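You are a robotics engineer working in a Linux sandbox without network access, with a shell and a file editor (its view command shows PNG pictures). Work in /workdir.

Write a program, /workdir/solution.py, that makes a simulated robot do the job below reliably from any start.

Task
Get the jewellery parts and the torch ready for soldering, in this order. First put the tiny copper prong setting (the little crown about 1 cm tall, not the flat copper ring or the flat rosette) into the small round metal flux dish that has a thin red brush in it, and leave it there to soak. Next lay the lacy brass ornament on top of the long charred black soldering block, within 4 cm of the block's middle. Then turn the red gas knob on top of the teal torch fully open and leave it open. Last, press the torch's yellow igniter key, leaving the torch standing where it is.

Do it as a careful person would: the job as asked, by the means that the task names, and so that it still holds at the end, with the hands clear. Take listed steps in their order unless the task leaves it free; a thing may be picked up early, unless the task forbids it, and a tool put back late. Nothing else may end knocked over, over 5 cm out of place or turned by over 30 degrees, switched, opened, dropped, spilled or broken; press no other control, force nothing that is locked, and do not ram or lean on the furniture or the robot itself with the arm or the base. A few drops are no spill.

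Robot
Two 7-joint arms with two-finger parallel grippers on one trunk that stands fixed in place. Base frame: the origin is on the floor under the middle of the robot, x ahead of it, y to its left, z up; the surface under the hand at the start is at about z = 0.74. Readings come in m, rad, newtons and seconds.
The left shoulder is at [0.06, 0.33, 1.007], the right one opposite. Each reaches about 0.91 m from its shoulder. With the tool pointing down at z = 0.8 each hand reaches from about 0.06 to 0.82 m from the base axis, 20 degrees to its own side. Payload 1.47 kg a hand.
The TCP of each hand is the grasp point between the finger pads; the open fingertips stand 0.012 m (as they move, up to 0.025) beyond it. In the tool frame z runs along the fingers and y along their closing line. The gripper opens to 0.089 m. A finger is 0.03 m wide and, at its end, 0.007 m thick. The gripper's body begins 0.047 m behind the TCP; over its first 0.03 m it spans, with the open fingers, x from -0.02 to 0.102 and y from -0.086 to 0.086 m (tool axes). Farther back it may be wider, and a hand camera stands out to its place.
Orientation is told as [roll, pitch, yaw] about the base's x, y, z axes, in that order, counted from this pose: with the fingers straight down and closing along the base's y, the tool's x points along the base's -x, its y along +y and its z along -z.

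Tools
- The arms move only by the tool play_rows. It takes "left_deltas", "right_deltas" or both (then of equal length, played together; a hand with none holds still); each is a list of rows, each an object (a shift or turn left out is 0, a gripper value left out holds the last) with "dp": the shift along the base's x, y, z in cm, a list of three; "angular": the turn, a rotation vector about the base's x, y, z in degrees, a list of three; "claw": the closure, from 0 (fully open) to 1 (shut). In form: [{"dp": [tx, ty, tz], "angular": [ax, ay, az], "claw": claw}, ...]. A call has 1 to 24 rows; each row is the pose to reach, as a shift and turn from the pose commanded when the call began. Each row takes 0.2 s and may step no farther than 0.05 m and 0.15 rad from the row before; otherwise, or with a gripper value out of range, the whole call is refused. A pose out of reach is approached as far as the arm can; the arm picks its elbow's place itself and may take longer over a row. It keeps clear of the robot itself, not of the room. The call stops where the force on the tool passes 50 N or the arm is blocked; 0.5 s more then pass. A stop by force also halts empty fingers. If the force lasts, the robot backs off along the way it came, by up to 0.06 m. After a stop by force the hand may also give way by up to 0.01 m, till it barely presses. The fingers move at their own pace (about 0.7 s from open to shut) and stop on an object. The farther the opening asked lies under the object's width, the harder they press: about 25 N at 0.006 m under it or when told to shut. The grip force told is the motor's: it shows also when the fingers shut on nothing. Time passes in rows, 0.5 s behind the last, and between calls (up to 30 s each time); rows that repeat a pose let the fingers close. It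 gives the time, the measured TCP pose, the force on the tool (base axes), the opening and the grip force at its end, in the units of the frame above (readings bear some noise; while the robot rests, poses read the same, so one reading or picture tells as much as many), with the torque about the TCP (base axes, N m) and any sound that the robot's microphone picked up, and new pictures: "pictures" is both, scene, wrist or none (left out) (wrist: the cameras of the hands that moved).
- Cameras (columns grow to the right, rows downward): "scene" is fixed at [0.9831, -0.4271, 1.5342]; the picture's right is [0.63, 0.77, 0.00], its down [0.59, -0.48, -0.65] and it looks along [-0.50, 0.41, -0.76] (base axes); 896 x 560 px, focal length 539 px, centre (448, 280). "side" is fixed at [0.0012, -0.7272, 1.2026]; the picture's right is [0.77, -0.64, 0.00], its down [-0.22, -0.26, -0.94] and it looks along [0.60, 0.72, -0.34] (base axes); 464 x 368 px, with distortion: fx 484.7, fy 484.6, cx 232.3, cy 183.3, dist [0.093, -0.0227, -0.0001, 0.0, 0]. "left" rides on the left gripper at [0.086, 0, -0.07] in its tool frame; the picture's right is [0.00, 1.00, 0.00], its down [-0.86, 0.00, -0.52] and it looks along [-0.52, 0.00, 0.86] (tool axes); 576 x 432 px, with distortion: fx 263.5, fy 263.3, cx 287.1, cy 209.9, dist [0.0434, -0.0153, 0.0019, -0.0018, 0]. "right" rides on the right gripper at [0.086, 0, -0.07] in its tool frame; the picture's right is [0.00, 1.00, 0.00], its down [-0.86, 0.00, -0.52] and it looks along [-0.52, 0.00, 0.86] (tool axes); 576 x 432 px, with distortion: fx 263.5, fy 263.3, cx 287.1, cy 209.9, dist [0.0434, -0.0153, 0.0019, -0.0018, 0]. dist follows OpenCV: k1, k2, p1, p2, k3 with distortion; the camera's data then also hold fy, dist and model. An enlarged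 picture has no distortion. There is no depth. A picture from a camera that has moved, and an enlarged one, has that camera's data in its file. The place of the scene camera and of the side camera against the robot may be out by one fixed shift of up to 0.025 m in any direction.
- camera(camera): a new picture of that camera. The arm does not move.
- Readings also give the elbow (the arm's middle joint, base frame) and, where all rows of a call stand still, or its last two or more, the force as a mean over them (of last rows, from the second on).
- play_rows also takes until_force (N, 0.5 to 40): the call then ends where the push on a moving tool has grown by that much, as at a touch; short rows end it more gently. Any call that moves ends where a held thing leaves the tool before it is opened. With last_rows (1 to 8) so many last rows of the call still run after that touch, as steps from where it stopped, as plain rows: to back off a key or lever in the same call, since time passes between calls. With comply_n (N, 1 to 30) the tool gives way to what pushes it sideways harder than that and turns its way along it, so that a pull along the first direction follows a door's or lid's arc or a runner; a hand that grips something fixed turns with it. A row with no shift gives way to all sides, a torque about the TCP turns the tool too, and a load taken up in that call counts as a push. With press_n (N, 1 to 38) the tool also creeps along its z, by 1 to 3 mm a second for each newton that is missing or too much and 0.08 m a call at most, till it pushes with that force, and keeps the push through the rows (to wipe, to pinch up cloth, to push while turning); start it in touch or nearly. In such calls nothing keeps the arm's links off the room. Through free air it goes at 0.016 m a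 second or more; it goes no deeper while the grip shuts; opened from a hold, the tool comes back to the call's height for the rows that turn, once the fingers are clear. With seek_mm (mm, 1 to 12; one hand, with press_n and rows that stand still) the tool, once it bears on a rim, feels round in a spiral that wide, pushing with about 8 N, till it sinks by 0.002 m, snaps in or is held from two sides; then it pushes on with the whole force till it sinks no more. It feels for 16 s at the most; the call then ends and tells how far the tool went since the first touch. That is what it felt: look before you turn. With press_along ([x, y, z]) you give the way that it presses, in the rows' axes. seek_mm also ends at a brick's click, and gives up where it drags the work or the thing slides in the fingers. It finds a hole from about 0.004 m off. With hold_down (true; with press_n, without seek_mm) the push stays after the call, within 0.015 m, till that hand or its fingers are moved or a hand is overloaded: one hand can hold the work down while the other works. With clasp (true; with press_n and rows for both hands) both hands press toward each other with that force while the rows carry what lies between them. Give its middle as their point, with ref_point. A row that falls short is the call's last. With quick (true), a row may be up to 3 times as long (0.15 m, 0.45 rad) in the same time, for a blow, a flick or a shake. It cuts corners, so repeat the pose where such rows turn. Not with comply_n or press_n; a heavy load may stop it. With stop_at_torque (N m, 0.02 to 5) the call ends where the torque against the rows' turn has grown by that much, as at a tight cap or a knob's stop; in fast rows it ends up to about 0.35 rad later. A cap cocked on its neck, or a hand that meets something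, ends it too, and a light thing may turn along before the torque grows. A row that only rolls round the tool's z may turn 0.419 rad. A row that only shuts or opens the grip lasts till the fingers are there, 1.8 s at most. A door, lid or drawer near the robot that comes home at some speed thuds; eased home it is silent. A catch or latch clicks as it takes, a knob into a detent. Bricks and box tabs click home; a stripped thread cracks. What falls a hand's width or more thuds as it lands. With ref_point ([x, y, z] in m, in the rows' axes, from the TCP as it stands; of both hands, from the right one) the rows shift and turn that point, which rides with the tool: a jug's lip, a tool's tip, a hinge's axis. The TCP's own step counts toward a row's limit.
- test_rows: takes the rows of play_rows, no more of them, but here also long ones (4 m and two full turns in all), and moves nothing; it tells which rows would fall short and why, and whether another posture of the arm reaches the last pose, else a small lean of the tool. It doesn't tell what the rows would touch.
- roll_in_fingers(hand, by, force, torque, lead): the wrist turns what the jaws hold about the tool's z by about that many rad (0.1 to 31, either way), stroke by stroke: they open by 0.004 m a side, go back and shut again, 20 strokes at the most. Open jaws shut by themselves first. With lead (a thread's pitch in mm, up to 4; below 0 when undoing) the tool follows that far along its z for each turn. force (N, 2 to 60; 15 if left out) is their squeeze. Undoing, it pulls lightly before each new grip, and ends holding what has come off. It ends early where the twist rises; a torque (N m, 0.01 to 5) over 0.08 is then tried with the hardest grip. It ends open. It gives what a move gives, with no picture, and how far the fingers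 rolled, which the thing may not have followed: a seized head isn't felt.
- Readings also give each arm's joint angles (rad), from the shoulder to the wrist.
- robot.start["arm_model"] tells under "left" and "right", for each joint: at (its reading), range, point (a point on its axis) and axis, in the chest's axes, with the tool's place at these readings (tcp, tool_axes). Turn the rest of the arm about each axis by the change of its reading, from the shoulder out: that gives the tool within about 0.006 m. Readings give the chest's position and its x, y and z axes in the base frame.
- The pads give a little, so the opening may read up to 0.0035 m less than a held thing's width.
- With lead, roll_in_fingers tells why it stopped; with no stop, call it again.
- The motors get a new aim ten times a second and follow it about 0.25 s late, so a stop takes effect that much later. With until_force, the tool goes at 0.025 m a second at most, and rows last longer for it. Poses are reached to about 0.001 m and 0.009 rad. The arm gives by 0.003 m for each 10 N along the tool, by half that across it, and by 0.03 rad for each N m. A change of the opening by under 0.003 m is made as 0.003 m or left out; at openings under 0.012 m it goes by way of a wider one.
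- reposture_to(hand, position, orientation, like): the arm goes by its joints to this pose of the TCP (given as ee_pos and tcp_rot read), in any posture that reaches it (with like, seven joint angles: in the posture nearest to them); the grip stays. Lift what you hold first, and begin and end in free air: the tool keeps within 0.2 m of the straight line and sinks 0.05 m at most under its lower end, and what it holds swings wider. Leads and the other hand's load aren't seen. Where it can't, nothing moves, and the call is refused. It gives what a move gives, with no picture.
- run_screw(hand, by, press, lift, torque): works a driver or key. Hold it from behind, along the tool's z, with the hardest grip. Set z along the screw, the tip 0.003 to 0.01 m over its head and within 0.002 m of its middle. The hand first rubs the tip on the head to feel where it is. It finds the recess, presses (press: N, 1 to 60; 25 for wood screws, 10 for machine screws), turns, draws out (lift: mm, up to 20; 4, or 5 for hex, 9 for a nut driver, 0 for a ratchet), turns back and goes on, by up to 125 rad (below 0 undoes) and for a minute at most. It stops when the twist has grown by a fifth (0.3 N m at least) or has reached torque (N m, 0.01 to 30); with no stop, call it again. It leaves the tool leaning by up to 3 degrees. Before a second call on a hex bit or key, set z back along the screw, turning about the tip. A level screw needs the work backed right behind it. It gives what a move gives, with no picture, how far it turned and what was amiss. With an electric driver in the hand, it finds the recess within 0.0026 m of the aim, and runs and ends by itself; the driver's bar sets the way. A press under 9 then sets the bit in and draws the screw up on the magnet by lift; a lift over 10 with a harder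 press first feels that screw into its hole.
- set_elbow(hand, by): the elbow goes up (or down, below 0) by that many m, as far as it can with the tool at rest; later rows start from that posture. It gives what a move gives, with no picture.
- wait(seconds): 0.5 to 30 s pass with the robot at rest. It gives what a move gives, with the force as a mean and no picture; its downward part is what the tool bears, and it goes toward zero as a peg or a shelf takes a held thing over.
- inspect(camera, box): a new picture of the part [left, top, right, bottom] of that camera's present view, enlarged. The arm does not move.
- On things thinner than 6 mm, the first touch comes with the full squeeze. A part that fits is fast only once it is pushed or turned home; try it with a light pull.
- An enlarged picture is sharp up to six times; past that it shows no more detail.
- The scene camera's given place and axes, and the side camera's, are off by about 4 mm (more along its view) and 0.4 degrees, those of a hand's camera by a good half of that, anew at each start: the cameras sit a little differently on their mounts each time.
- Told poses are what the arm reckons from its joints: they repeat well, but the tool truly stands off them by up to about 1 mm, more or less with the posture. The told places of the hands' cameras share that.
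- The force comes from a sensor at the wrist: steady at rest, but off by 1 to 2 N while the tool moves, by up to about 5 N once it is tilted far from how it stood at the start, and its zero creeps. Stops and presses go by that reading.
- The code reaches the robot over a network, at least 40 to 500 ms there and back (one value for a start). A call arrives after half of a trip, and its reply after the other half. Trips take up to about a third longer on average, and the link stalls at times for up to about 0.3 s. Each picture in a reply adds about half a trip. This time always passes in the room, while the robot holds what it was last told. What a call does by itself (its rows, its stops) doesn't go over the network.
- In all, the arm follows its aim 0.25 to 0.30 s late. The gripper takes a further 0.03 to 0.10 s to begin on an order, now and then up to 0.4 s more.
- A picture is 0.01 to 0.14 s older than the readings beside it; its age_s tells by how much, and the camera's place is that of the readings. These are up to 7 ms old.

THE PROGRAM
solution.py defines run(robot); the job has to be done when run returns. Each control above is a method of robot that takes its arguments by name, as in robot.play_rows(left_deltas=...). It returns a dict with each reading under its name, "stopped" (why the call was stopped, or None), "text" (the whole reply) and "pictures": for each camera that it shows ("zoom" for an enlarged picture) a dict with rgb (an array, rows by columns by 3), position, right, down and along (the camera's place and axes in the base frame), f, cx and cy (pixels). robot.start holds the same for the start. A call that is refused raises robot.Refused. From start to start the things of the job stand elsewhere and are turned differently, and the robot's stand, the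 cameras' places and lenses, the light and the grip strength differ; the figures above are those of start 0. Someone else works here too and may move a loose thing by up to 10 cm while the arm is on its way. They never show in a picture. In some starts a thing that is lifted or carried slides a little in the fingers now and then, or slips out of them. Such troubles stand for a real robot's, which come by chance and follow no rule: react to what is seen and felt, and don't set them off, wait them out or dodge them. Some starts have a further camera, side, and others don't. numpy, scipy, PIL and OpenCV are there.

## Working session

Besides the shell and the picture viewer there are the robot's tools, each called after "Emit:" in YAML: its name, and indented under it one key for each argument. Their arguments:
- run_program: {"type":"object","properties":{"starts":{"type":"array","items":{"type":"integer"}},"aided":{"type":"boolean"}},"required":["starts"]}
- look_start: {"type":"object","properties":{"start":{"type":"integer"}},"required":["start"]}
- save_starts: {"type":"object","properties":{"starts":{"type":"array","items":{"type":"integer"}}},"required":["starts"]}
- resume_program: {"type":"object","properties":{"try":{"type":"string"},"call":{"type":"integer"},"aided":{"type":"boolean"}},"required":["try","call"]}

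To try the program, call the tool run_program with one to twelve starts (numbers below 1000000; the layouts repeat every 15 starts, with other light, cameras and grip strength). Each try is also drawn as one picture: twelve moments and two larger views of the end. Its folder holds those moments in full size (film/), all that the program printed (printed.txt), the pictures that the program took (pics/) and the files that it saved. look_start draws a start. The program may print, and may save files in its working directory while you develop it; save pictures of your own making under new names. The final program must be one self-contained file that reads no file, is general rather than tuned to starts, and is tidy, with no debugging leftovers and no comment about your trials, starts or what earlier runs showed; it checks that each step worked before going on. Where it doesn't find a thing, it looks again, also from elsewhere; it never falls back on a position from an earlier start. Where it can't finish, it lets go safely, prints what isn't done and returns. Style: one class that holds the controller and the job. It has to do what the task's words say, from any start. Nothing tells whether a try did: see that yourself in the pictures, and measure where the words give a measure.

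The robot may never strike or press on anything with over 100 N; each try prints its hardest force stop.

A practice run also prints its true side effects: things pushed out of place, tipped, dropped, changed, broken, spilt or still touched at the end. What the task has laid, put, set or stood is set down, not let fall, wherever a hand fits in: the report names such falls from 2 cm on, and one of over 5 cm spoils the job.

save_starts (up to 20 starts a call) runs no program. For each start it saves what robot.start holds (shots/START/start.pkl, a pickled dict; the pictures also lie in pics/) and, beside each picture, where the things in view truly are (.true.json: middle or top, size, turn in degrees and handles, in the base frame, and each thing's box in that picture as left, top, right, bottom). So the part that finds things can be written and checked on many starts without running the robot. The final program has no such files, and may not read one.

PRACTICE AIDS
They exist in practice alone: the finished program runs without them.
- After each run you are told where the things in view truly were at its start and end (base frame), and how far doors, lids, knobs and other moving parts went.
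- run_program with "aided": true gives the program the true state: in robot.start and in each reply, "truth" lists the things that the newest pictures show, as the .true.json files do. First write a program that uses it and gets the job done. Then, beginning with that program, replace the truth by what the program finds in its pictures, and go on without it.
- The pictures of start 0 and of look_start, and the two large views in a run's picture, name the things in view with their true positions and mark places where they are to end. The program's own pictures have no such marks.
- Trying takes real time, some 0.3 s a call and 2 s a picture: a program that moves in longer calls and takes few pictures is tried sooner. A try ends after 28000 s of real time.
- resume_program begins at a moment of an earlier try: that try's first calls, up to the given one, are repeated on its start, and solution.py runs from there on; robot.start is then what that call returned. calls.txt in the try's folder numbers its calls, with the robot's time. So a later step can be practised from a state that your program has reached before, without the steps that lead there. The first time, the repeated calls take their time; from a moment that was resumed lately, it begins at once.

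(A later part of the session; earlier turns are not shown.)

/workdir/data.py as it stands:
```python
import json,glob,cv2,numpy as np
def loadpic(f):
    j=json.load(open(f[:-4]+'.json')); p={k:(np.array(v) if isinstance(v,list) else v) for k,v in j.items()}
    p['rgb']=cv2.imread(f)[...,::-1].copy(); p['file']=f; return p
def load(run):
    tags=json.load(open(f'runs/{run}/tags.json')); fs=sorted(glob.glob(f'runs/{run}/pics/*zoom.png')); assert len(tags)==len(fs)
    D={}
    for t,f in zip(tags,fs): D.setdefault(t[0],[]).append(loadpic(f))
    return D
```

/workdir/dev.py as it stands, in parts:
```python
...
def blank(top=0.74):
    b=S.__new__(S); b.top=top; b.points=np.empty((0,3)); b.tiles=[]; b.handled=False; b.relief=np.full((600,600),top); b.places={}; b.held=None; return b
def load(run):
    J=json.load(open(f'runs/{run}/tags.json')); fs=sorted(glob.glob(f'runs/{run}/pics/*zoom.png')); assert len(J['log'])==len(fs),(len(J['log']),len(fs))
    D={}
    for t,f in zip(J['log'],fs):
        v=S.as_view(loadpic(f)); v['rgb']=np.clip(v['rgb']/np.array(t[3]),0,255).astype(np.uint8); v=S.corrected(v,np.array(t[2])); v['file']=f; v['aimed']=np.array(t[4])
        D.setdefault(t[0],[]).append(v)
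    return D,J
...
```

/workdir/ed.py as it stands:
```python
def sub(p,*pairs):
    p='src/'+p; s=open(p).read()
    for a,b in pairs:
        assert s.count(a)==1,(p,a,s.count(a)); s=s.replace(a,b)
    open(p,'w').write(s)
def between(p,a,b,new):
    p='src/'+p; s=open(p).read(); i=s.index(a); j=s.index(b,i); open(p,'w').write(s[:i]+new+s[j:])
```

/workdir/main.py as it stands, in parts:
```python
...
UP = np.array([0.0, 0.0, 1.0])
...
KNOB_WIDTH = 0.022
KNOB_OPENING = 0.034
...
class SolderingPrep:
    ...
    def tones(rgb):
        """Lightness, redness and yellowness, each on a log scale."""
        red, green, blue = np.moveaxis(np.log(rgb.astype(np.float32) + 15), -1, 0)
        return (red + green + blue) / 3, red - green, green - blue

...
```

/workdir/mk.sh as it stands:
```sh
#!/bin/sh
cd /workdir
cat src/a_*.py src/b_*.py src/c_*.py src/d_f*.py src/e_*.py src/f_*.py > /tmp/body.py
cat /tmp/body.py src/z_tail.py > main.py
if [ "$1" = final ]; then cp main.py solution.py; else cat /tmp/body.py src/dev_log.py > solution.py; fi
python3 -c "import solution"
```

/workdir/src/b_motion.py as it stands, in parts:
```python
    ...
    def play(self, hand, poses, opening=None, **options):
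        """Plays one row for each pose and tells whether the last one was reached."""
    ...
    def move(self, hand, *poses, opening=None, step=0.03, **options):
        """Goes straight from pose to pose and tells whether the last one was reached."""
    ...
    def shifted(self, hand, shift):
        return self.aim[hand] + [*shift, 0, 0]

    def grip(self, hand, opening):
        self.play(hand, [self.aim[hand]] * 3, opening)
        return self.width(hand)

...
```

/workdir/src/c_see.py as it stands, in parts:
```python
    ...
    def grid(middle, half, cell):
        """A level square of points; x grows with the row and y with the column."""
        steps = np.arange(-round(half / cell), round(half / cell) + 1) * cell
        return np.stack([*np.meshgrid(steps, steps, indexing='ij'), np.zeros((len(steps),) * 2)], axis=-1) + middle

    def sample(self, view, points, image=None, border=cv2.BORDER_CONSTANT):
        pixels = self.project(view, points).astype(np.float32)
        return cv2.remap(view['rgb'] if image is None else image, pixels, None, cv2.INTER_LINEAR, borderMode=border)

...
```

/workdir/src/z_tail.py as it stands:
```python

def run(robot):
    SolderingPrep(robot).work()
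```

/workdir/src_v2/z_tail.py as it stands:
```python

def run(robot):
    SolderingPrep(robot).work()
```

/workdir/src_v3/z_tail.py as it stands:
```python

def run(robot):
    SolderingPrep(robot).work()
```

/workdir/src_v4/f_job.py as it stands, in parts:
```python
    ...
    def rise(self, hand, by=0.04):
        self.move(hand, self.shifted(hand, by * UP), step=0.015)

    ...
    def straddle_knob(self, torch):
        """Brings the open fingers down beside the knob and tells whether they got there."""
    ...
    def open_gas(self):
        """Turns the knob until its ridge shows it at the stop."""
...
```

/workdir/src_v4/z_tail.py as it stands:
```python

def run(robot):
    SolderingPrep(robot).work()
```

```bash
cd /workdir; cat > t8.py <<'EOF'
from dev import *
from scipy import ndimage
ims=[]
for run in ['026_start%d'%s for s in range(68,74)]:
    D,J=load(run); b=blank(J['top'])
    print(run,'top',J['top'],{l[1]:np.round(1000*np.array(l[2]),1).tolist() for l in J['log'][-60:]})
    for t in D:
        if t.startswith('hovertorch') and len(D[t])>=2:
            cs=[]
            for v in D[t][-2:]:
                pl=b.grid(v['aimed'],0.022,0.0003)
                red=np.clip((b.tones(b.sample(v,pl))[1]-0.3)/0.15,0,1)*(np.linalg.norm(pl-v['aimed'],axis=2)<0.02)
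                c=(pl[...,:2]*red[...,None]).sum((0,1))/red.sum(); cs.append(complex(*c))
                print('   ',(1000*(c-v['aimed'][:2])).round(1),'area',round(red.sum()*0.09),end='')
                pl=b.grid(v['aimed'],0.03,0.0002); im=b.sample(v,pl).copy(); cv2.circle(im,(150,150),55,(0,255,0),1); cv2.putText(im,run[-2:]+t[10:],(3,14),0,0.5,(255,255,0),1); ims.append(im)
            spin=np.exp(1j*np.radians(126)); tr=(cs[0]-spin*cs[1])/(1-spin)
            print(t,v['aimed'].round(4),np.round(tr,4))
n=4; ims=ims[:8]
cv2.imwrite('v/a.png',np.vstack([np.hstack(ims[i:i+n]) for i in range(0,len(ims),n)])[...,::-1])
EOF
python3 t8.py; sed -n 175,210p runs/026_start68/calls.txt | cut -c1-230
```

```text
026_start68 top 0.7409999999999966 {'right': [1.2, -0.3, 3.3, 2.0, -1.3, -0.5], 'left': [0.9, -0.1, -3.4, -1.2, -0.3, -0.3]}
    [ 1.8 -1.5] area 434    [-0.6  0.7] area 492hovertorch67 [0.6195 0.037  0.904 ] (0.6207+0.0372j)
    [ 1.6 -1.8] area 428    [-1.   0.2] area 491hovertorch75 [0.6215 0.0315 0.904 ] (0.6223+0.0314j)
026_start69 top 0.7384999999999968 {'right': [-2.0, 1.2, -1.4, 1.4, 1.3, 0.7], 'left': [2.6, -0.7, 1.6, 0.6, -1.6, -0.8]}
    [ 2.6 -2.1] area 444    [-1.   0.1] area 488hovertorch67 [0.618  0.0405 0.9015] (0.6194+0.0404j)
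026_start70 top 0.7424999999999964 {'right': [0.7, 1.5, 1.3, 2.9, -0.7, -0.3], 'left': [-0.4, 2.2, 0.0, 0.3, 1.1, 1.2]}
    [ 1.4 -1.9] area 460    [-0.4 -0.2] area 494hovertorch67 [0.569  0.0905 0.9035] (0.5699+0.0899j)
026_start71 top 0.7362499999999971 {'right': [-2.1, -1.0, -0.3, 0.3, 1.9, 0.8], 'left': [-0.4, -2.5, -0.8, -1.2, -0.6, -0.2]}
    [ 0.9 -1.6] area 450    [-1.7 -0.2] area 481hovertorch67 [0.6205 0.041  0.9012] (0.6205+0.0408j)
026_start72 top 0.7404999999999966 {'right': [-3.6, -0.8, -0.8, 0.9, 2.3, 0.9], 'left': [0.2, -0.9, 0.4, -0.9, 0.5, 0.5]}
    [ 2.5 -1.6] area 460    [-1.3  0.2] area 494hovertorch77 [0.569  0.039  0.9035] (0.57+0.0392j)
026_start73 top 0.7379999999999969 {'right': [0.4, 0.4, -1.2, -0.6, -0.0, -0.0], 'left': [1.6, 1.4, 1.8, 0.4, -1.7, -0.1]}
    [ 0.6 -1.8] area 444    [-0.3  0.2] area 488hovertorch67 [0.519  0.0395 0.901 ] (0.5197+0.039j)
    [ 0.7 -1.8] area 447    [-0.6 -0.2] area 489hovertorch75 [0.5185 0.0385 0.901 ] (0.519+0.0378j)
175 285.9 s play_rows
176 286.1 s inspect
177 287.2 s play_rows
178 287.4 s inspect
179 288.8 s play_rows
180 288.9 s inspect
181 295.2 s play_rows
182 295.4 s inspect
183 297.8 s play_rows
184 298.0 s inspect
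185 298.3 s inspect
186 303.4 s play_rows
187 303.6 s inspect
188 305.1 s play_rows
189 306.9 s play_rows
190 309.5 s play_rows
191 310.4 s play_rows
192 312.0 s play_rows
193 314.4 s play_rows
194 316.1 s play_rows
195 317.9 s play_rows
196 319.4 s play_rows
197 321.1 s play_rows
198 323.1 s play_rows
199 324.6 s play_rows
200 326.7 s play_rows
201 328.8 s play_rows
202 330.3 s play_rows
203 332.3 s play_rows
204 334.2 s play_rows
205 335.7 s play_rows
206 337.2 s play_rows
207 342.1 s play_rows
208 342.2 s inspect
209 343.4 s play_rows
210 343.5 s inspect
```

View /workdir/v/a.png

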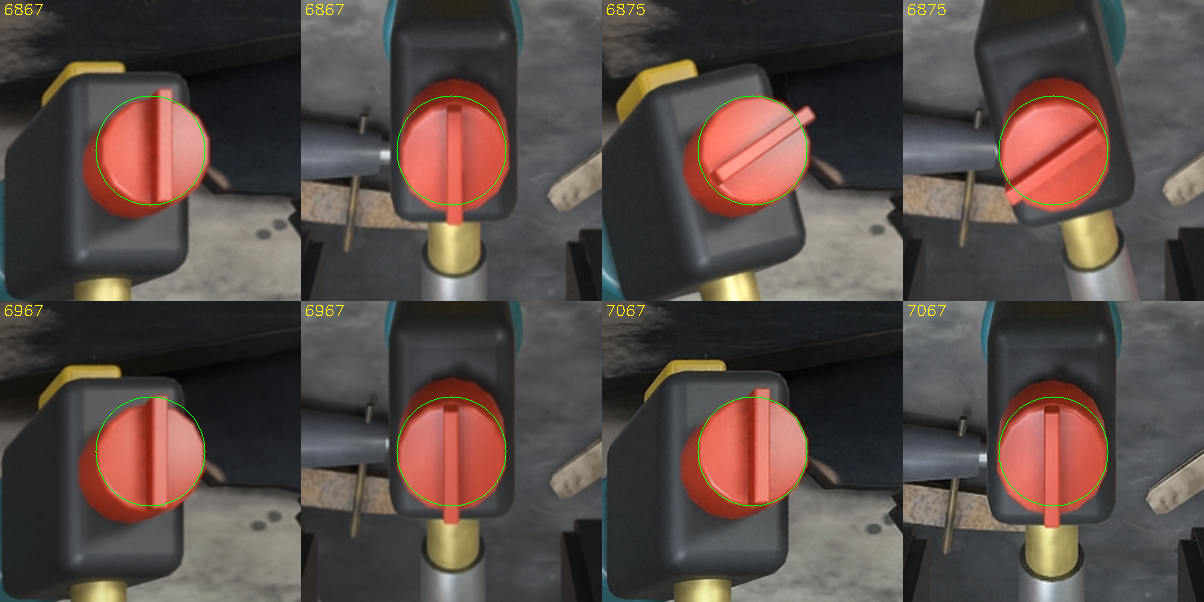

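```bash
cd /workdir; cat src/dev_knob.py; python3 - <<'EOF'
import json
J=json.load(open('runs/026_start68/tags.json'))
for r in J['jl']:
    if 172<=r[0]<=205: print(r[0],r[1],r[2],[round(x,2) for x in r[3]])
EOF
```

```text
def run(robot):
    np.set_printoptions(suppress=True)
    b=SolderingPrep(robot); b.top=.74; b.relief[:]=.74; h='left'
    def truth():
        T={t['name']:t for t in robot.camera(camera='scene')['truth']}
        k=T['torch gas knob']
        return np.array(k['centre']),T['butane torch']['yaw'],[v for v in k.values() if isinstance(v,float)][-1]
    b.park('right'); at,yaw,k=truth()
    sign=1
    for err,dz,strokes in TRIALS:
        y0=10 if sign>0 else 128
        pose=b.pose_at(h,at+np.array([*err,dz])/1000,y0,0.022)
        b.move(h,[*b.aim[h][:2],max(b.aim[h][2],pose[2]+.03),*b.aim[h][3:]],pose+[0,0,.03,0,0],opening=0.034); b.move(h,pose,step=0.008)
        for s in range(strokes):
            w=b.grip(h,0.016)
            b.move(h,b.aim[h]+[0,0,0,sign*112/strokes,0])
            b.grip(h,0.034)
        fz=b.now[h+'_contact_force'][2]; b.rise(h,0.035)
        a2,y2,k=truth(); print(sign,err,dz,strokes,'w',w,'torch',round(y2-yaw,1),((a2-at)*1000).round()[:2],k)
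        at,yaw=a2,y2; sign=-sign
TRIALS=[((0,0),-1.5,1),((0,0),-1.5,1),((1,0),-1.5,1),((0,1),-1.5,1),((-1,0),-1.5,1),((0,-1),-1.5,1),((2,0),-1.5,1),((0,2),-1.5,1),((-2,0),-1.5,1),((0,-2),-1.5,1),
 ((0,0),-4,1),((0,0),-5,1),((0,0),-6,1),((0,0),1,1),((2,0),-1.5,4),((0,2),-1.5,4),((-2,0),-1.5,4),((0,-2),-1.5,4),((2,0),2,1),((0,2),2,1)]
173 left [0.663, 0.013, 1.032, 0.0, -2.241] [0.63, 0.79, -0.32, 0.76, 0.21, 1.51, -2.73]
175 left [0.619, 0.037, 1.008, 126.0, 0.0] [0.89, 0.69, -0.71, 1.09, 0.43, 1.51, -0.67]
177 left [0.619, 0.037, 0.968, 126.0, 0.0] [0.92, 0.69, -0.7, 1.21, 0.42, 1.4, -0.68]
180 left [0.62, 0.037, 0.969, 0.0, 0.0] [0.69, 0.6, -0.32, 1.24, 0.18, 1.33, -2.76]
182 left [0.62, 0.037, 0.969, 0.0, 0.0] [0.69, 0.6, -0.32, 1.24, 0.18, 1.33, -2.75]
183 left [0.621, 0.037, 0.947, 0.0, 0.0] [0.69, 0.61, -0.31, 1.28, 0.18, 1.28, -2.76]
184 left [0.621, 0.038, 0.934, 0.0, 0.0] [0.69, 0.61, -0.3, 1.31, 0.18, 1.24, -2.76]
185 left [0.621, 0.037, 0.939, 0.0, 0.0] [0.69, 0.61, -0.3, 1.3, 0.18, 1.25, -2.76]
186 left [0.621, 0.037, 0.939, 0.0, 0.0] [0.69, 0.61, -0.3, 1.3, 0.18, 1.25, -2.76]
187 left [0.62, 0.037, 0.924, 0.0, 0.0] [0.69, 0.61, -0.29, 1.34, 0.18, 1.22, -2.76]
188 left [0.62, 0.037, 0.924, 0.0, 0.0] [0.69, 0.61, -0.3, 1.34, 0.17, 1.22, -2.75]
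189 left [0.62, 0.037, 0.924, 31.398, 0.0] [0.74, 0.63, -0.36, 1.33, 0.22, 1.23, -2.24]
190 left [0.62, 0.037, 0.924, 31.398, 0.0] [0.73, 0.63, -0.36, 1.32, 0.23, 1.23, -2.24]
191 left [0.621, 0.037, 0.924, 31.398, 0.0] [0.73, 0.63, -0.36, 1.32, 0.23, 1.23, -2.24]
192 left [0.621, 0.037, 0.924, 62.795, 0.0] [0.81, 0.65, -0.47, 1.32, 0.3, 1.24, -1.73]
193 left [0.621, 0.037, 0.924, 62.795, 0.0] [0.81, 0.65, -0.47, 1.32, 0.3, 1.24, -1.73]
194 left [0.621, 0.037, 0.924, 62.795, 0.0] [0.81, 0.65, -0.47, 1.32, 0.3, 1.24, -1.73]
195 left [0.62, 0.037, 0.924, 94.193, 0.0] [0.85, 0.67, -0.55, 1.32, 0.35, 1.25, -1.21]
196 left [0.62, 0.037, 0.923, 94.193, 0.0] [0.85, 0.67, -0.55, 1.32, 0.35, 1.25, -1.21]
197 left [0.62, 0.037, 0.923, 94.193, 0.0] [0.85, 0.67, -0.55, 1.32, 0.35, 1.25, -1.21]
198 left [0.62, 0.037, 0.923, 125.59, 0.0] [0.92, 0.69, -0.66, 1.32, 0.43, 1.26, -0.7]
199 left [0.62, 0.037, 0.923, 125.59, 0.0] [0.92, 0.69, -0.66, 1.32, 0.43, 1.26, -0.7]
200 left [0.62, 0.037, 0.973, 125.59, 0.0] [0.89, 0.67, -0.65, 1.2, 0.4, 1.39, -0.68]
201 left [0.658, 0.037, 1.032, 0.0, -2.526] [0.6, 0.78, -0.32, 0.76, 0.2, 1.58, -2.76]
203 left [0.666, 0.063, 1.032, 0.0, -2.526] [0.56, 0.76, -0.32, 0.79, 0.2, 1.58, -2.8]
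205 left [0.634, 0.038, 1.032, 0.0, -2.526] [0.66, 0.64, -0.32, 1.0, 0.16, 1.49, -2.75]
```

```bash
cd /workdir; cat > solution.py <<'EOF'
import numpy as np
def run(robot):
    np.set_printoptions(suppress=True)
    def truth(tag,r):
        T={t['name']:t for t in robot.camera(camera='scene')['truth']}
        k=T['torch gas knob']; b=T.get('butane torch',{})
        print(tag,k['centre'],k['now'],b.get('yaw'),b.get('tilt'),'tcp',r['left_ee_pos'],np.degrees(r['left_tcp_rot']).round(1),'F',r['left_contact_force'],'M',r['left_moment'],r['left_grip_width'])
    truth('start',robot.start)
    for s in range(4):
        r=robot.play_rows(left_deltas=[{'claw':1-0.016/0.0889}]*3); truth('grip',r)
        r=robot.play_rows(left_deltas=[{'angular':[0,0,31.4*(i+1)/6]} for i in range(6)]); truth('turn',r)
        r=robot.play_rows(left_deltas=[{'claw':1-0.034/0.0889}]*3); truth('open',r)
EOF
```

```text
(no output)
```

Emit:
resume_program:
  try: "026_start68"
  call: 193
  aided: true

```text
start 68: the program ran to its end; ended at 339 s after 25 calls; force stops 0; side effects: none; picture: runs/027_start68/film.png
truly, at the start (base frame, m): copper prong setting middle [0.571, -0.035, 0.744], turned -85.0 degrees; flux dish middle [0.39, 0.064, 0.755], turned -90.0 degrees; brass filigree ornament middle [0.753, -0.26, 0.749], turned -98.0 degrees; charred soldering block middle [0.486, 0.218, 0.761], turned -90.0 degrees; torch gas knob middle [0.62, 0.04, 0.901], turned to 0.0 degrees (shut 0.0, open 120.0); torch igniter key middle [0.593, 0.04, 0.871], slid to -0.0 (shut 0.0, open 0.005); flux brush middle [0.387, 0.086, 0.768], turned -91.0 degrees; sooted clay tile middle [0.439, 0.224, 0.744], turned -90.0 degrees; round wooden block middle [0.453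, 0.025, 0.781], turned -90.0 degrees; broken black tile middle [0.537, 0.248, 0.744], turned -90.0 degrees; butane torch middle [0.635, 0.04, 0.818], turned -90.0 degrees; chain nose pliers handle middle [0.384, -0.117, 0.745], turned to 0.0 degrees (shut 0.0, open 35.0); chain nose pliers middle [0.412, -0.116, 0.745], turned -90.0 degrees; bent copper strip middle [0.446, -0.149, 0.74], turned -90.0 degrees; copper halo ring middle [0.385, -0.028, 0.741], turned -90.0 degrees; steel binding wire middle [0.441, -0.06, 0.74], turned -90.0 degrees
truly, at the end (base frame, m): copper prong setting middle [0.38, 0.055, 0.759], turned 151.0 degrees; flux dish middle [0.387, 0.064, 0.755], turned -90.0 degrees; brass filigree ornament middle [0.493, 0.216, 0.782], turned -78.0 degrees; charred soldering block middle [0.486, 0.218, 0.761], turned -90.0 degrees; torch gas knob middle [0.622, 0.036, 0.901], turned to 112.8 degrees (shut 0.0, open 120.0); torch igniter key middle [0.596, 0.03, 0.871], slid to -0.0 (shut 0.0, open 0.005); butane torch middle [0.637, 0.04, 0.818], turned -77.0 degrees; tiny copper rosette middle [0.585, -0.031, 0.741], turned -90.0 degrees; black pin vice middle [0.73, -0.021, 0.752], turned -90.0 degrees; fine copper wire middle [0.62, -0.081, 0.741], turned -90.0 degrees; thick copper wire middle [0.631, -0.087, 0.742], turned -90.0 degrees; water bottle middle [0.812, -0.057, 0.899], turned -90.0 degrees; soldering tweezers leaf middle [0.702, 0.143, 0.745], turned to -0.0 degrees (shut 0.0, open 2.0); fine copper wire middle [0.626, -0.093, 0.742], turned -90.0 degrees; thick copper wire middle [0.649, -0.092, 0.742], turned -90.0 degrees; round wooden block middle [0.453, 0.025, 0.781], turned -90.0 degrees
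truly, parts that move: torch gas knob turns from 0 (shut) to 120 (open) degrees: 0 at the start, 0 to 112.8 on the way, 112.8 at the end; torch igniter key slides from 0 (shut) to 5 (open) mm: -0 at the start, -0 to -0 on the way, -0 at the end; chain nose pliers handle turns from 0 (shut) to 35 (open) degrees: 0 at the start, 0 to 0 on the way, 0 at the end; soldering tweezers leaf turns from 0 (shut) to 2 (open) degrees: -0 at the start, -0 to -0 on the way, -0 at the end; blue lined tool drawer slides from 0 (shut) to 330 (open) mm: 0 at the start, 0 to 0 on the way, 0 at the end
start [0.62, 0.04, 0.901] 0.0 -90.0 0 tcp [0.6203, 0.0372, 0.9235] [ 0.1 -0.2  0. ] F [0.5, -0.4, -0.5] M [0.07, 0.08, 0.0] 0.034
grip [0.62, 0.038, 0.902] -0.0 -90.0 0 tcp [0.6202, 0.0369, 0.9236] [ 0.2 -0.3  0.1] F [0.6, 0.4, -0.2] M [0.17, 0.04, 0.01] 0.0216
turn [0.62, 0.038, 0.901] 28.1 -87.0 0 tcp [0.62, 0.037, 0.9236] [ 0.   0.1 31.1] F [-0.7, -0.6, -0.2] M [0.06, -0.03, 0.01] 0.0216
open [0.619, 0.038, 0.901] 28.1 -87.0 0 tcp [0.62, 0.037, 0.9235] [ 0.   0.1 31. ] F [0.1, -0.8, -0.4] M [0.13, 0.0, 0.0] 0.0336
grip [0.62, 0.038, 0.901] 28.1 -87.0 0 tcp [0.6205, 0.037, 0.9236] [ 0.2  0.2 31.1] F [-0.7, 0.1, -0.1] M [0.11, 0.09, 0.0] 0.0216
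turn [0.62, 0.037, 0.901] 56.6 -84.0 0 tcp [0.6202, 0.0367, 0.9237] [ 0.2 -0.1 62.8] F [-0.3, -0.6, -0.5] M [0.11, -0.02, 0.02] 0.0216
open [0.619, 0.037, 0.901] 56.5 -84.0 0 tcp [0.6203, 0.0369, 0.9238] [ 0.2  0.  62.8] F [0.1, -0.4, -0.7] M [0.07, 0.03, 0.01] 0.0336
grip [0.619, 0.036, 0.901] 56.5 -84.0 0 tcp [0.6201, 0.037, 0.9237] [ 0.2  0.  62.8] F [-0.4, -0.2, -0.7] M [0.05, -0.03, 0.01] 0.0216
turn [0.621, 0.037, 0.901] 84.7 -81.0 0 tcp [0.6204, 0.0373, 0.9237] [ 0.2 -0.1 94. ] F [0.0, 0.1, -0.3] M [0.05, -0.01, -0.01] 0.0216
open [0.621, 0.037, 0.901] 84.7 -81.0 0 tcp [0.6204, 0.0373, 0.9236] [ 0.2 -0.1 94. ] F [0.0, 0.0, -0.4] M [0.02, 0.01, -0.01] 0.0336
grip [0.621, 0.037, 0.901] 84.7 -81.0 0 tcp [0.6203, 0.0373, 0.9236] [ 0.2 -0.1 94. ] F [-0.1, 0.1, -0.3] M [0.0, 0.0, -0.01] 0.0216
turn [0.622, 0.036, 0.901] 112.8 -77.0 0 tcp [0.6205, 0.0362, 0.9238] [  0.2  -0.2 125.4] F [0.2, -0.1, -0.6] M [0.05, -0.01, 0.0] 0.0216
open [0.622, 0.036, 0.901] 112.8 -77.0 0 tcp [0.6206, 0.0364, 0.9238] [  0.3  -0.2 125.4] F [-0.2, -0.3, -0.3] M [0.06, -0.02, 0.0] 0.0336
```

```bash
cd /workdir; cat > solution.py <<'EOF'
import numpy as np
def run(robot):
    np.set_printoptions(suppress=True)
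    def truth(tag,r):
        T={t['name']:t for t in robot.camera(camera='scene')['truth']}
        k=T['torch gas knob']; b=T.get('butane torch',{})
        print(tag,k['centre'],k['now'],b.get('yaw'),b.get('tilt'),'tcp',r['left_ee_pos'],np.degrees(r['left_tcp_rot']).round(1),'F',r['left_contact_force'],'M',r['left_moment'],r['left_grip_width'])
    truth('start',robot.start)
    for s in range(4):
        r=robot.play_rows(left_deltas=[{'claw':1-0.016/0.0889}]*3); truth('grip',r)
        r=robot.play_rows(left_deltas=[{'dp':[0,0,-0.15]}]*2+[{'dp':[0,0,-0.15],'angular':[0,0,31.4*(i+1)/6]} for i in range(6)]); truth('turn',r)
        r=robot.play_rows(left_deltas=[{'dp':[0,0,0.15]}]*2+[{'dp':[0,0,0.15],'claw':1-0.034/0.0889}]*3); truth('open',r)
EOF
```

```text
(no output)
```

Emit:
resume_program:
  try: "026_start68"
  call: 193
  aided: true

```text
start 68: the program ran to its end; ended at 342 s after 25 calls; force stops 0; side effects: none; picture: runs/028_start68/film.png
truly, at the start (base frame, m): copper prong setting middle [0.571, -0.035, 0.744], turned -85.0 degrees; flux dish middle [0.39, 0.064, 0.755], turned -90.0 degrees; brass filigree ornament middle [0.753, -0.26, 0.749], turned -98.0 degrees; charred soldering block middle [0.486, 0.218, 0.761], turned -90.0 degrees; torch gas knob middle [0.62, 0.04, 0.901], turned to 0.0 degrees (shut 0.0, open 120.0); torch igniter key middle [0.593, 0.04, 0.871], slid to -0.0 (shut 0.0, open 0.005); flux brush middle [0.387, 0.086, 0.768], turned -91.0 degrees; sooted clay tile middle [0.439, 0.224, 0.744], turned -90.0 degrees; round wooden block middle [0.453, 0.025, 0.781], turned -90.0 degrees; broken black tile middle [0.537, 0.248, 0.744], turned -90.0 degrees; butane torch middle [0.635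, 0.04, 0.818], turned -90.0 degrees; chain nose pliers handle middle [0.384, -0.117, 0.745], turned to 0.0 degrees (shut 0.0, open 35.0); chain nose pliers middle [0.412, -0.116, 0.745], turned -90.0 degrees; bent copper strip middle [0.446, -0.149, 0.74], turned -90.0 degrees; copper halo ring middle [0.385, -0.028, 0.741], turned -90.0 degrees; steel binding wire middle [0.441, -0.06, 0.74], turned -90.0 degrees
truly, at the end (base frame, m): copper prong setting middle [0.38, 0.055, 0.759], turned 151.0 degrees; flux dish middle [0.387, 0.064, 0.755], turned -90.0 degrees; brass filigree ornament middle [0.493, 0.216, 0.782], turned -78.0 degrees; charred soldering block middle [0.486, 0.218, 0.761], turned -90.0 degrees; torch gas knob middle [0.621, 0.035, 0.901], turned to 119.1 degrees (shut 0.0, open 120.0); torch igniter key middle [0.594, 0.033, 0.871], slid to -0.0 (shut 0.0, open 0.005); butane torch middle [0.636, 0.037, 0.818], turned -84.0 degrees; tiny copper rosette middle [0.585, -0.031, 0.741], turned -90.0 degrees; black pin vice middle [0.73, -0.021, 0.752], turned -90.0 degrees; fine copper wire middle [0.62, -0.081, 0.741], turned -90.0 degrees; fine copper wire middle [0.597, -0.08, 0.74], turned -90.0 degrees; thick copper wire middle [0.631, -0.087, 0.742], turned -90.0 degrees; water bottle middle [0.812, -0.057, 0.899], turned -90.0 degrees; soldering tweezers leaf middle [0.702, 0.143, 0.745], turned to -0.0 degrees (shut 0.0, open 2.0); fine copper wire middle [0.626, -0.093, 0.742], turned -90.0 degrees; thick copper wire middle [0.649, -0.092, 0.742], turned -90.0 degrees
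truly, parts that move: torch gas knob turns from 0 (shut) to 120 (open) degrees: 0 at the start, 0 to 119.1 on the way, 119.1 at the end; torch igniter key slides from 0 (shut) to 5 (open) mm: -0 at the start, -0 to -0 on the way, -0 at the end; chain nose pliers handle turns from 0 (shut) to 35 (open) degrees: 0 at the start, 0 to 0 on the way, 0 at the end; soldering tweezers leaf turns from 0 (shut) to 2 (open) degrees: -0 at the start, -0 to -0 on the way, -0 at the end
start [0.62, 0.04, 0.901] 0.0 -90.0 0 tcp [0.6203, 0.0372, 0.9235] [ 0.1 -0.2  0. ] F [0.5, -0.4, -0.5] M [0.07, 0.08, 0.0] 0.034
grip [0.62, 0.038, 0.902] -0.0 -90.0 0 tcp [0.6202, 0.0369, 0.9236] [ 0.2 -0.3  0.1] F [0.6, 0.4, -0.2] M [0.17, 0.04, 0.01] 0.0216
turn [0.62, 0.038, 0.902] 29.9 -89.0 0 tcp [0.6208, 0.0365, 0.9236] [ 0.2 -0.2 31. ] F [-0.7, 0.9, 3.0] M [0.11, 0.1, 0.01] 0.0216
open [0.62, 0.039, 0.901] 30.1 -89.0 0 tcp [0.6207, 0.0365, 0.9236] [ 0.3 -0.2 31.2] F [0.2, -0.3, -0.4] M [0.06, 0.04, 0.01] 0.0336
grip [0.62, 0.038, 0.901] 30.1 -89.0 0 tcp [0.6207, 0.0367, 0.9236] [ 0.3 -0.2 31.2] F [0.1, 0.1, -0.3] M [0.03, 0.05, 0.01] 0.0216
turn [0.62, 0.037, 0.901] 59.0 -87.0 0 tcp [0.6203, 0.0362, 0.9234] [ 0.1  0.1 62.5] F [-1.2, -0.1, 2.8] M [0.12, 0.01, 0.02] 0.0216
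open [0.62, 0.037, 0.901] 59.0 -87.0 0 tcp [0.6204, 0.0367, 0.9234] [ 0.1 -0.3 62.5] F [0.1, -0.6, -0.6] M [0.11, 0.02, 0.0] 0.0336
grip [0.62, 0.037, 0.901] 59.1 -87.0 0 tcp [0.6203, 0.0367, 0.9235] [ 0.  -0.3 62.5] F [-0.1, -0.4, -0.5] M [0.09, 0.03, 0.0] 0.0216
turn [0.62, 0.037, 0.901] 89.5 -86.0 0 tcp [0.6203, 0.0364, 0.9236] [ 0.2 -0.1 93.9] F [-1.4, -0.6, 2.6] M [0.08, 0.15, 0.0] 0.0216
open [0.62, 0.036, 0.901] 89.5 -86.0 0 tcp [0.6206, 0.0372, 0.9236] [ 0.2 -0.1 93.9] F [0.2, -0.4, -0.8] M [0.06, 0.04, 0.01] 0.0336
grip [0.621, 0.036, 0.901] 89.5 -86.0 0 tcp [0.6204, 0.0372, 0.9236] [ 0.1 -0.1 93.9] F [-0.3, -0.4, -0.6] M [0.08, 0.01, 0.01] 0.0216
turn [0.621, 0.035, 0.901] 119.0 -84.0 0 tcp [0.6197, 0.036, 0.9236] [  0.2   0.  125.2] F [-1.2, -0.4, 3.0] M [-0.01, 0.08, -0.01] 0.0216
open [0.621, 0.035, 0.901] 119.1 -84.0 0 tcp [0.621, 0.0369, 0.9231] [  0.3   0.  125.4] F [-0.1, -0.5, -0.1] M [0.08, 0.0, 0.01] 0.0336
```

```bash
cd /workdir; cat > solution.py <<'EOF'
import numpy as np
def run(robot):
    np.set_printoptions(suppress=True)
    def truth(tag,r):
        T={t['name']:t for t in robot.camera(camera='scene')['truth']}
        k=T['torch gas knob']; b=T.get('butane torch',{})
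        print(tag,k['centre'],k['now'],b.get('yaw'),b.get('tilt'),'F',r['left_contact_force'],r['left_grip_width'])
    truth('start',robot.start)
    d=0.3
    for s in range(4):
        r=robot.play_rows(left_deltas=[{'claw':1-0.016/0.0889}]*3)
        r=robot.play_rows(left_deltas=[{'dp':[0,0,-d]}]*2+[{'dp':[0,0,-d],'angular':[0,0,31.4*(i+1)/6]} for i in range(6)]); truth('turn',r)
        r=robot.play_rows(left_deltas=[{'dp':[0,0,d]}]*2+[{'dp':[0,0,d],'claw':1-0.034/0.0889}]*3)
    truth('open',r)
    for s in range(2):
        r=robot.play_rows(left_deltas=[{'claw':1-0.016/0.0889}]*3)
        r=robot.play_rows(left_deltas=[{'dp':[0,0,-d]}]*2+[{'dp':[0,0,-d],'angular':[0,0,6*(i+1)/2]} for i in range(2)]); truth('top up',r)
        r=robot.play_rows(left_deltas=[{'dp':[0,0,d]}]*2+[{'dp':[0,0,d],'claw':1-0.034/0.0889}]*3);truth('open',r)
EOF
```

```text
(no output)
```

Emit:
resume_program:
  try: "026_start68"
  call: 193
  aided: true

```text
start 68: the program ran to its end; ended at 351 s after 28 calls; force stops 0; side effects: none; picture: runs/029_start68/film.png
truly, at the start (base frame, m): copper prong setting middle [0.571, -0.035, 0.744], turned -85.0 degrees; flux dish middle [0.39, 0.064, 0.755], turned -90.0 degrees; brass filigree ornament middle [0.753, -0.26, 0.749], turned -98.0 degrees; charred soldering block middle [0.486, 0.218, 0.761], turned -90.0 degrees; torch gas knob middle [0.62, 0.04, 0.901], turned to 0.0 degrees (shut 0.0, open 120.0); torch igniter key middle [0.593, 0.04, 0.871], slid to -0.0 (shut 0.0, open 0.005); flux brush middle [0.387, 0.086, 0.768], turned -91.0 degrees; sooted clay tile middle [0.439, 0.224, 0.744], turned -90.0 degrees; round wooden block middle [0.453, 0.025, 0.781], turned -90.0 degrees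; broken black tile middle [0.537, 0.248, 0.744], turned -90.0 degrees; butane torch middle [0.635, 0.04, 0.818], turned -90.0 degrees; chain nose pliers handle middle [0.384, -0.117, 0.745], turned to 0.0 degrees (shut 0.0, open 35.0); chain nose pliers middle [0.412, -0.116, 0.745], turned -90.0 degrees; bent copper strip middle [0.446, -0.149, 0.74], turned -90.0 degrees; copper halo ring middle [0.385, -0.028, 0.741], turned -90.0 degrees; steel binding wire middle [0.441, -0.06, 0.74], turned -90.0 degrees
truly, at the end (base frame, m): copper prong setting middle [0.38, 0.055, 0.759], turned 151.0 degrees; flux dish middle [0.387, 0.064, 0.755], turned -90.0 degrees; brass filigree ornament middle [0.493, 0.216, 0.782], turned -78.0 degrees; charred soldering block middle [0.486, 0.218, 0.761], turned -90.0 degrees; torch gas knob middle [0.622, 0.037, 0.901], turned to 119.5 degrees (shut 0.0, open 120.0); torch igniter key middle [0.597, 0.029, 0.871], slid to -0.0 (shut 0.0, open 0.005); butane torch middle [0.637, 0.041, 0.818], turned -73.0 degrees; tiny copper rosette middle [0.585, -0.031, 0.741], turned -90.0 degrees; black pin vice middle [0.73, -0.021, 0.752], turned -90.0 degrees; fine copper wire middle [0.62, -0.081, 0.741], turned -90.0 degrees; fine copper wire middle [0.597, -0.08, 0.74], turned -90.0 degrees; thick copper wire middle [0.631, -0.087, 0.742], turned -90.0 degrees; water bottle middle [0.812, -0.057, 0.899], turned -90.0 degrees; soldering tweezers leaf middle [0.702, 0.143, 0.745], turned to -0.0 degrees (shut 0.0, open 2.0); fine copper wire middle [0.626, -0.093, 0.742], turned -90.0 degrees; thick copper wire middle [0.649, -0.092, 0.742], turned -90.0 degrees
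truly, parts that move: torch gas knob turns from 0 (shut) to 120 (open) degrees: 0 at the start, 0 to 120 on the way, 119.5 at the end; torch igniter key slides from 0 (shut) to 5 (open) mm: -0 at the start, -0 to -0 on the way, -0 at the end; chain nose pliers handle turns from 0 (shut) to 35 (open) degrees: 0 at the start, 0 to 0 on the way, 0 at the end; soldering tweezers leaf turns from 0 (shut) to 2 (open) degrees: -0 at the start, -0 to -0 on the way, -0 at the end
start [0.62, 0.04, 0.901] 0.0 -90.0 0 F [0.5, -0.4, -0.5] 0.034
turn [0.62, 0.038, 0.902] 30.3 -89.0 0 F [-0.9, 1.0, 4.8] 0.0216
turn [0.621, 0.037, 0.901] 58.9 -86.0 0 F [-0.6, -0.3, 2.8] 0.0216
turn [0.621, 0.037, 0.901] 90.4 -87.0 0 F [-1.5, -0.1, 3.7] 0.0216
turn [0.621, 0.036, 0.901] 120.0 -85.0 0 F [-1.1, -1.0, 4.1] 0.0216
open [0.621, 0.036, 0.901] 120.0 -85.0 0 F [0.2, -0.4, -0.5] 0.0336
top up [0.623, 0.036, 0.901] 120.0 -79.0 0 F [1.5, -0.8, 2.6] 0.0216
open [0.622, 0.036, 0.901] 120.0 -79.0 0 F [0.0, -0.3, -0.6] 0.0336
top up [0.624, 0.037, 0.901] 120.0 -73.0 0 F [0.2, 0.0, 3.1] 0.0216
open [0.622, 0.037, 0.901] 119.5 -73.0 0 F [0.1, -0.2, -0.8] 0.0336
```

```bash
cd /workdir; cat > /tmp/e.py <<'EOF'
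import sys; sys.path.insert(0,'/workdir')
from ed import *
between('f_job.py',"        # The torch stands loose; short strokes","        self.rise(hand, 0.05)\n        return fine",
'''        # The torch stands loose; short strokes, each with a new grip that bears down a little, drag it along least.
        for _ in range(strokes):
            if fine:
                fine = abs(self.grip(hand, KNOB_WIDTH - 0.006) - KNOB_WIDTH) < 0.003
                down = self.shifted(hand, -0.002 * fine * UP)
                fine = fine and self.move(hand, down, down + [0, 0, 0, turn / strokes, 0])
                self.play(hand, [self.shifted(hand, 0.002 * UP)] * 3, KNOB_OPENING)
''')
EOF
python3 /tmp/e.py; sed -n '/def turn_knob/,/def open_gas/p' src/f_job.py
```

```text
    def turn_knob(self, torch, turn):
        """Turns the knob by so many degrees and tells whether it did."""
        hand, strokes, fine = torch['hand'], int(turn // 32) + 1, self.straddle_knob(torch)
        # The torch stands loose; short strokes, each with a new grip that bears down a little, drag it along least.
        for _ in range(strokes):
            if fine:
                fine = abs(self.grip(hand, KNOB_WIDTH - 0.006) - KNOB_WIDTH) < 0.003
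                down = self.shifted(hand, -0.002 * fine * UP)
                fine = fine and self.move(hand, down, down + [0, 0, 0, turn / strokes, 0])
                self.play(hand, [self.shifted(hand, 0.002 * UP)] * 3, KNOB_OPENING)
        self.rise(hand, 0.05)
        return fine

    def open_gas(self):
```

```bash
cd /workdir; cat > /tmp/e.py <<'EOF'
import sys; sys.path.insert(0,'/workdir')
from ed import *
between('f_job.py',"    def turn_knob(self, torch, turn):","    def open_gas(self):",
'''    def stroke_knob(self, hand, turn):
        """Grips the knob, turns it and lets go; bearing down a little keeps the loose torch from turning along."""
        fine = abs(self.grip(hand, KNOB_WIDTH - 0.006) - KNOB_WIDTH) < 0.003
        if fine:
            down = self.shifted(hand, -0.002 * UP)
            fine = self.move(hand, down, down + [0, 0, 0, turn, 0])
            self.rise(hand, 0.002)
        self.grip(hand, KNOB_OPENING)
        return fine

    def turn_knob(self, torch, turn):
        """Turns the knob by so many degrees, in short strokes, and tells whether it did."""
        hand, strokes = torch['hand'], int(turn // 32) + 1
        fine = self.straddle_knob(torch) and all(self.stroke_knob(hand, turn / strokes) for _ in range(strokes))
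        self.rise(hand, 0.05)
        return fine

''')
EOF
python3 /tmp/e.py; ./mk.sh
```

```text
(no output)
```

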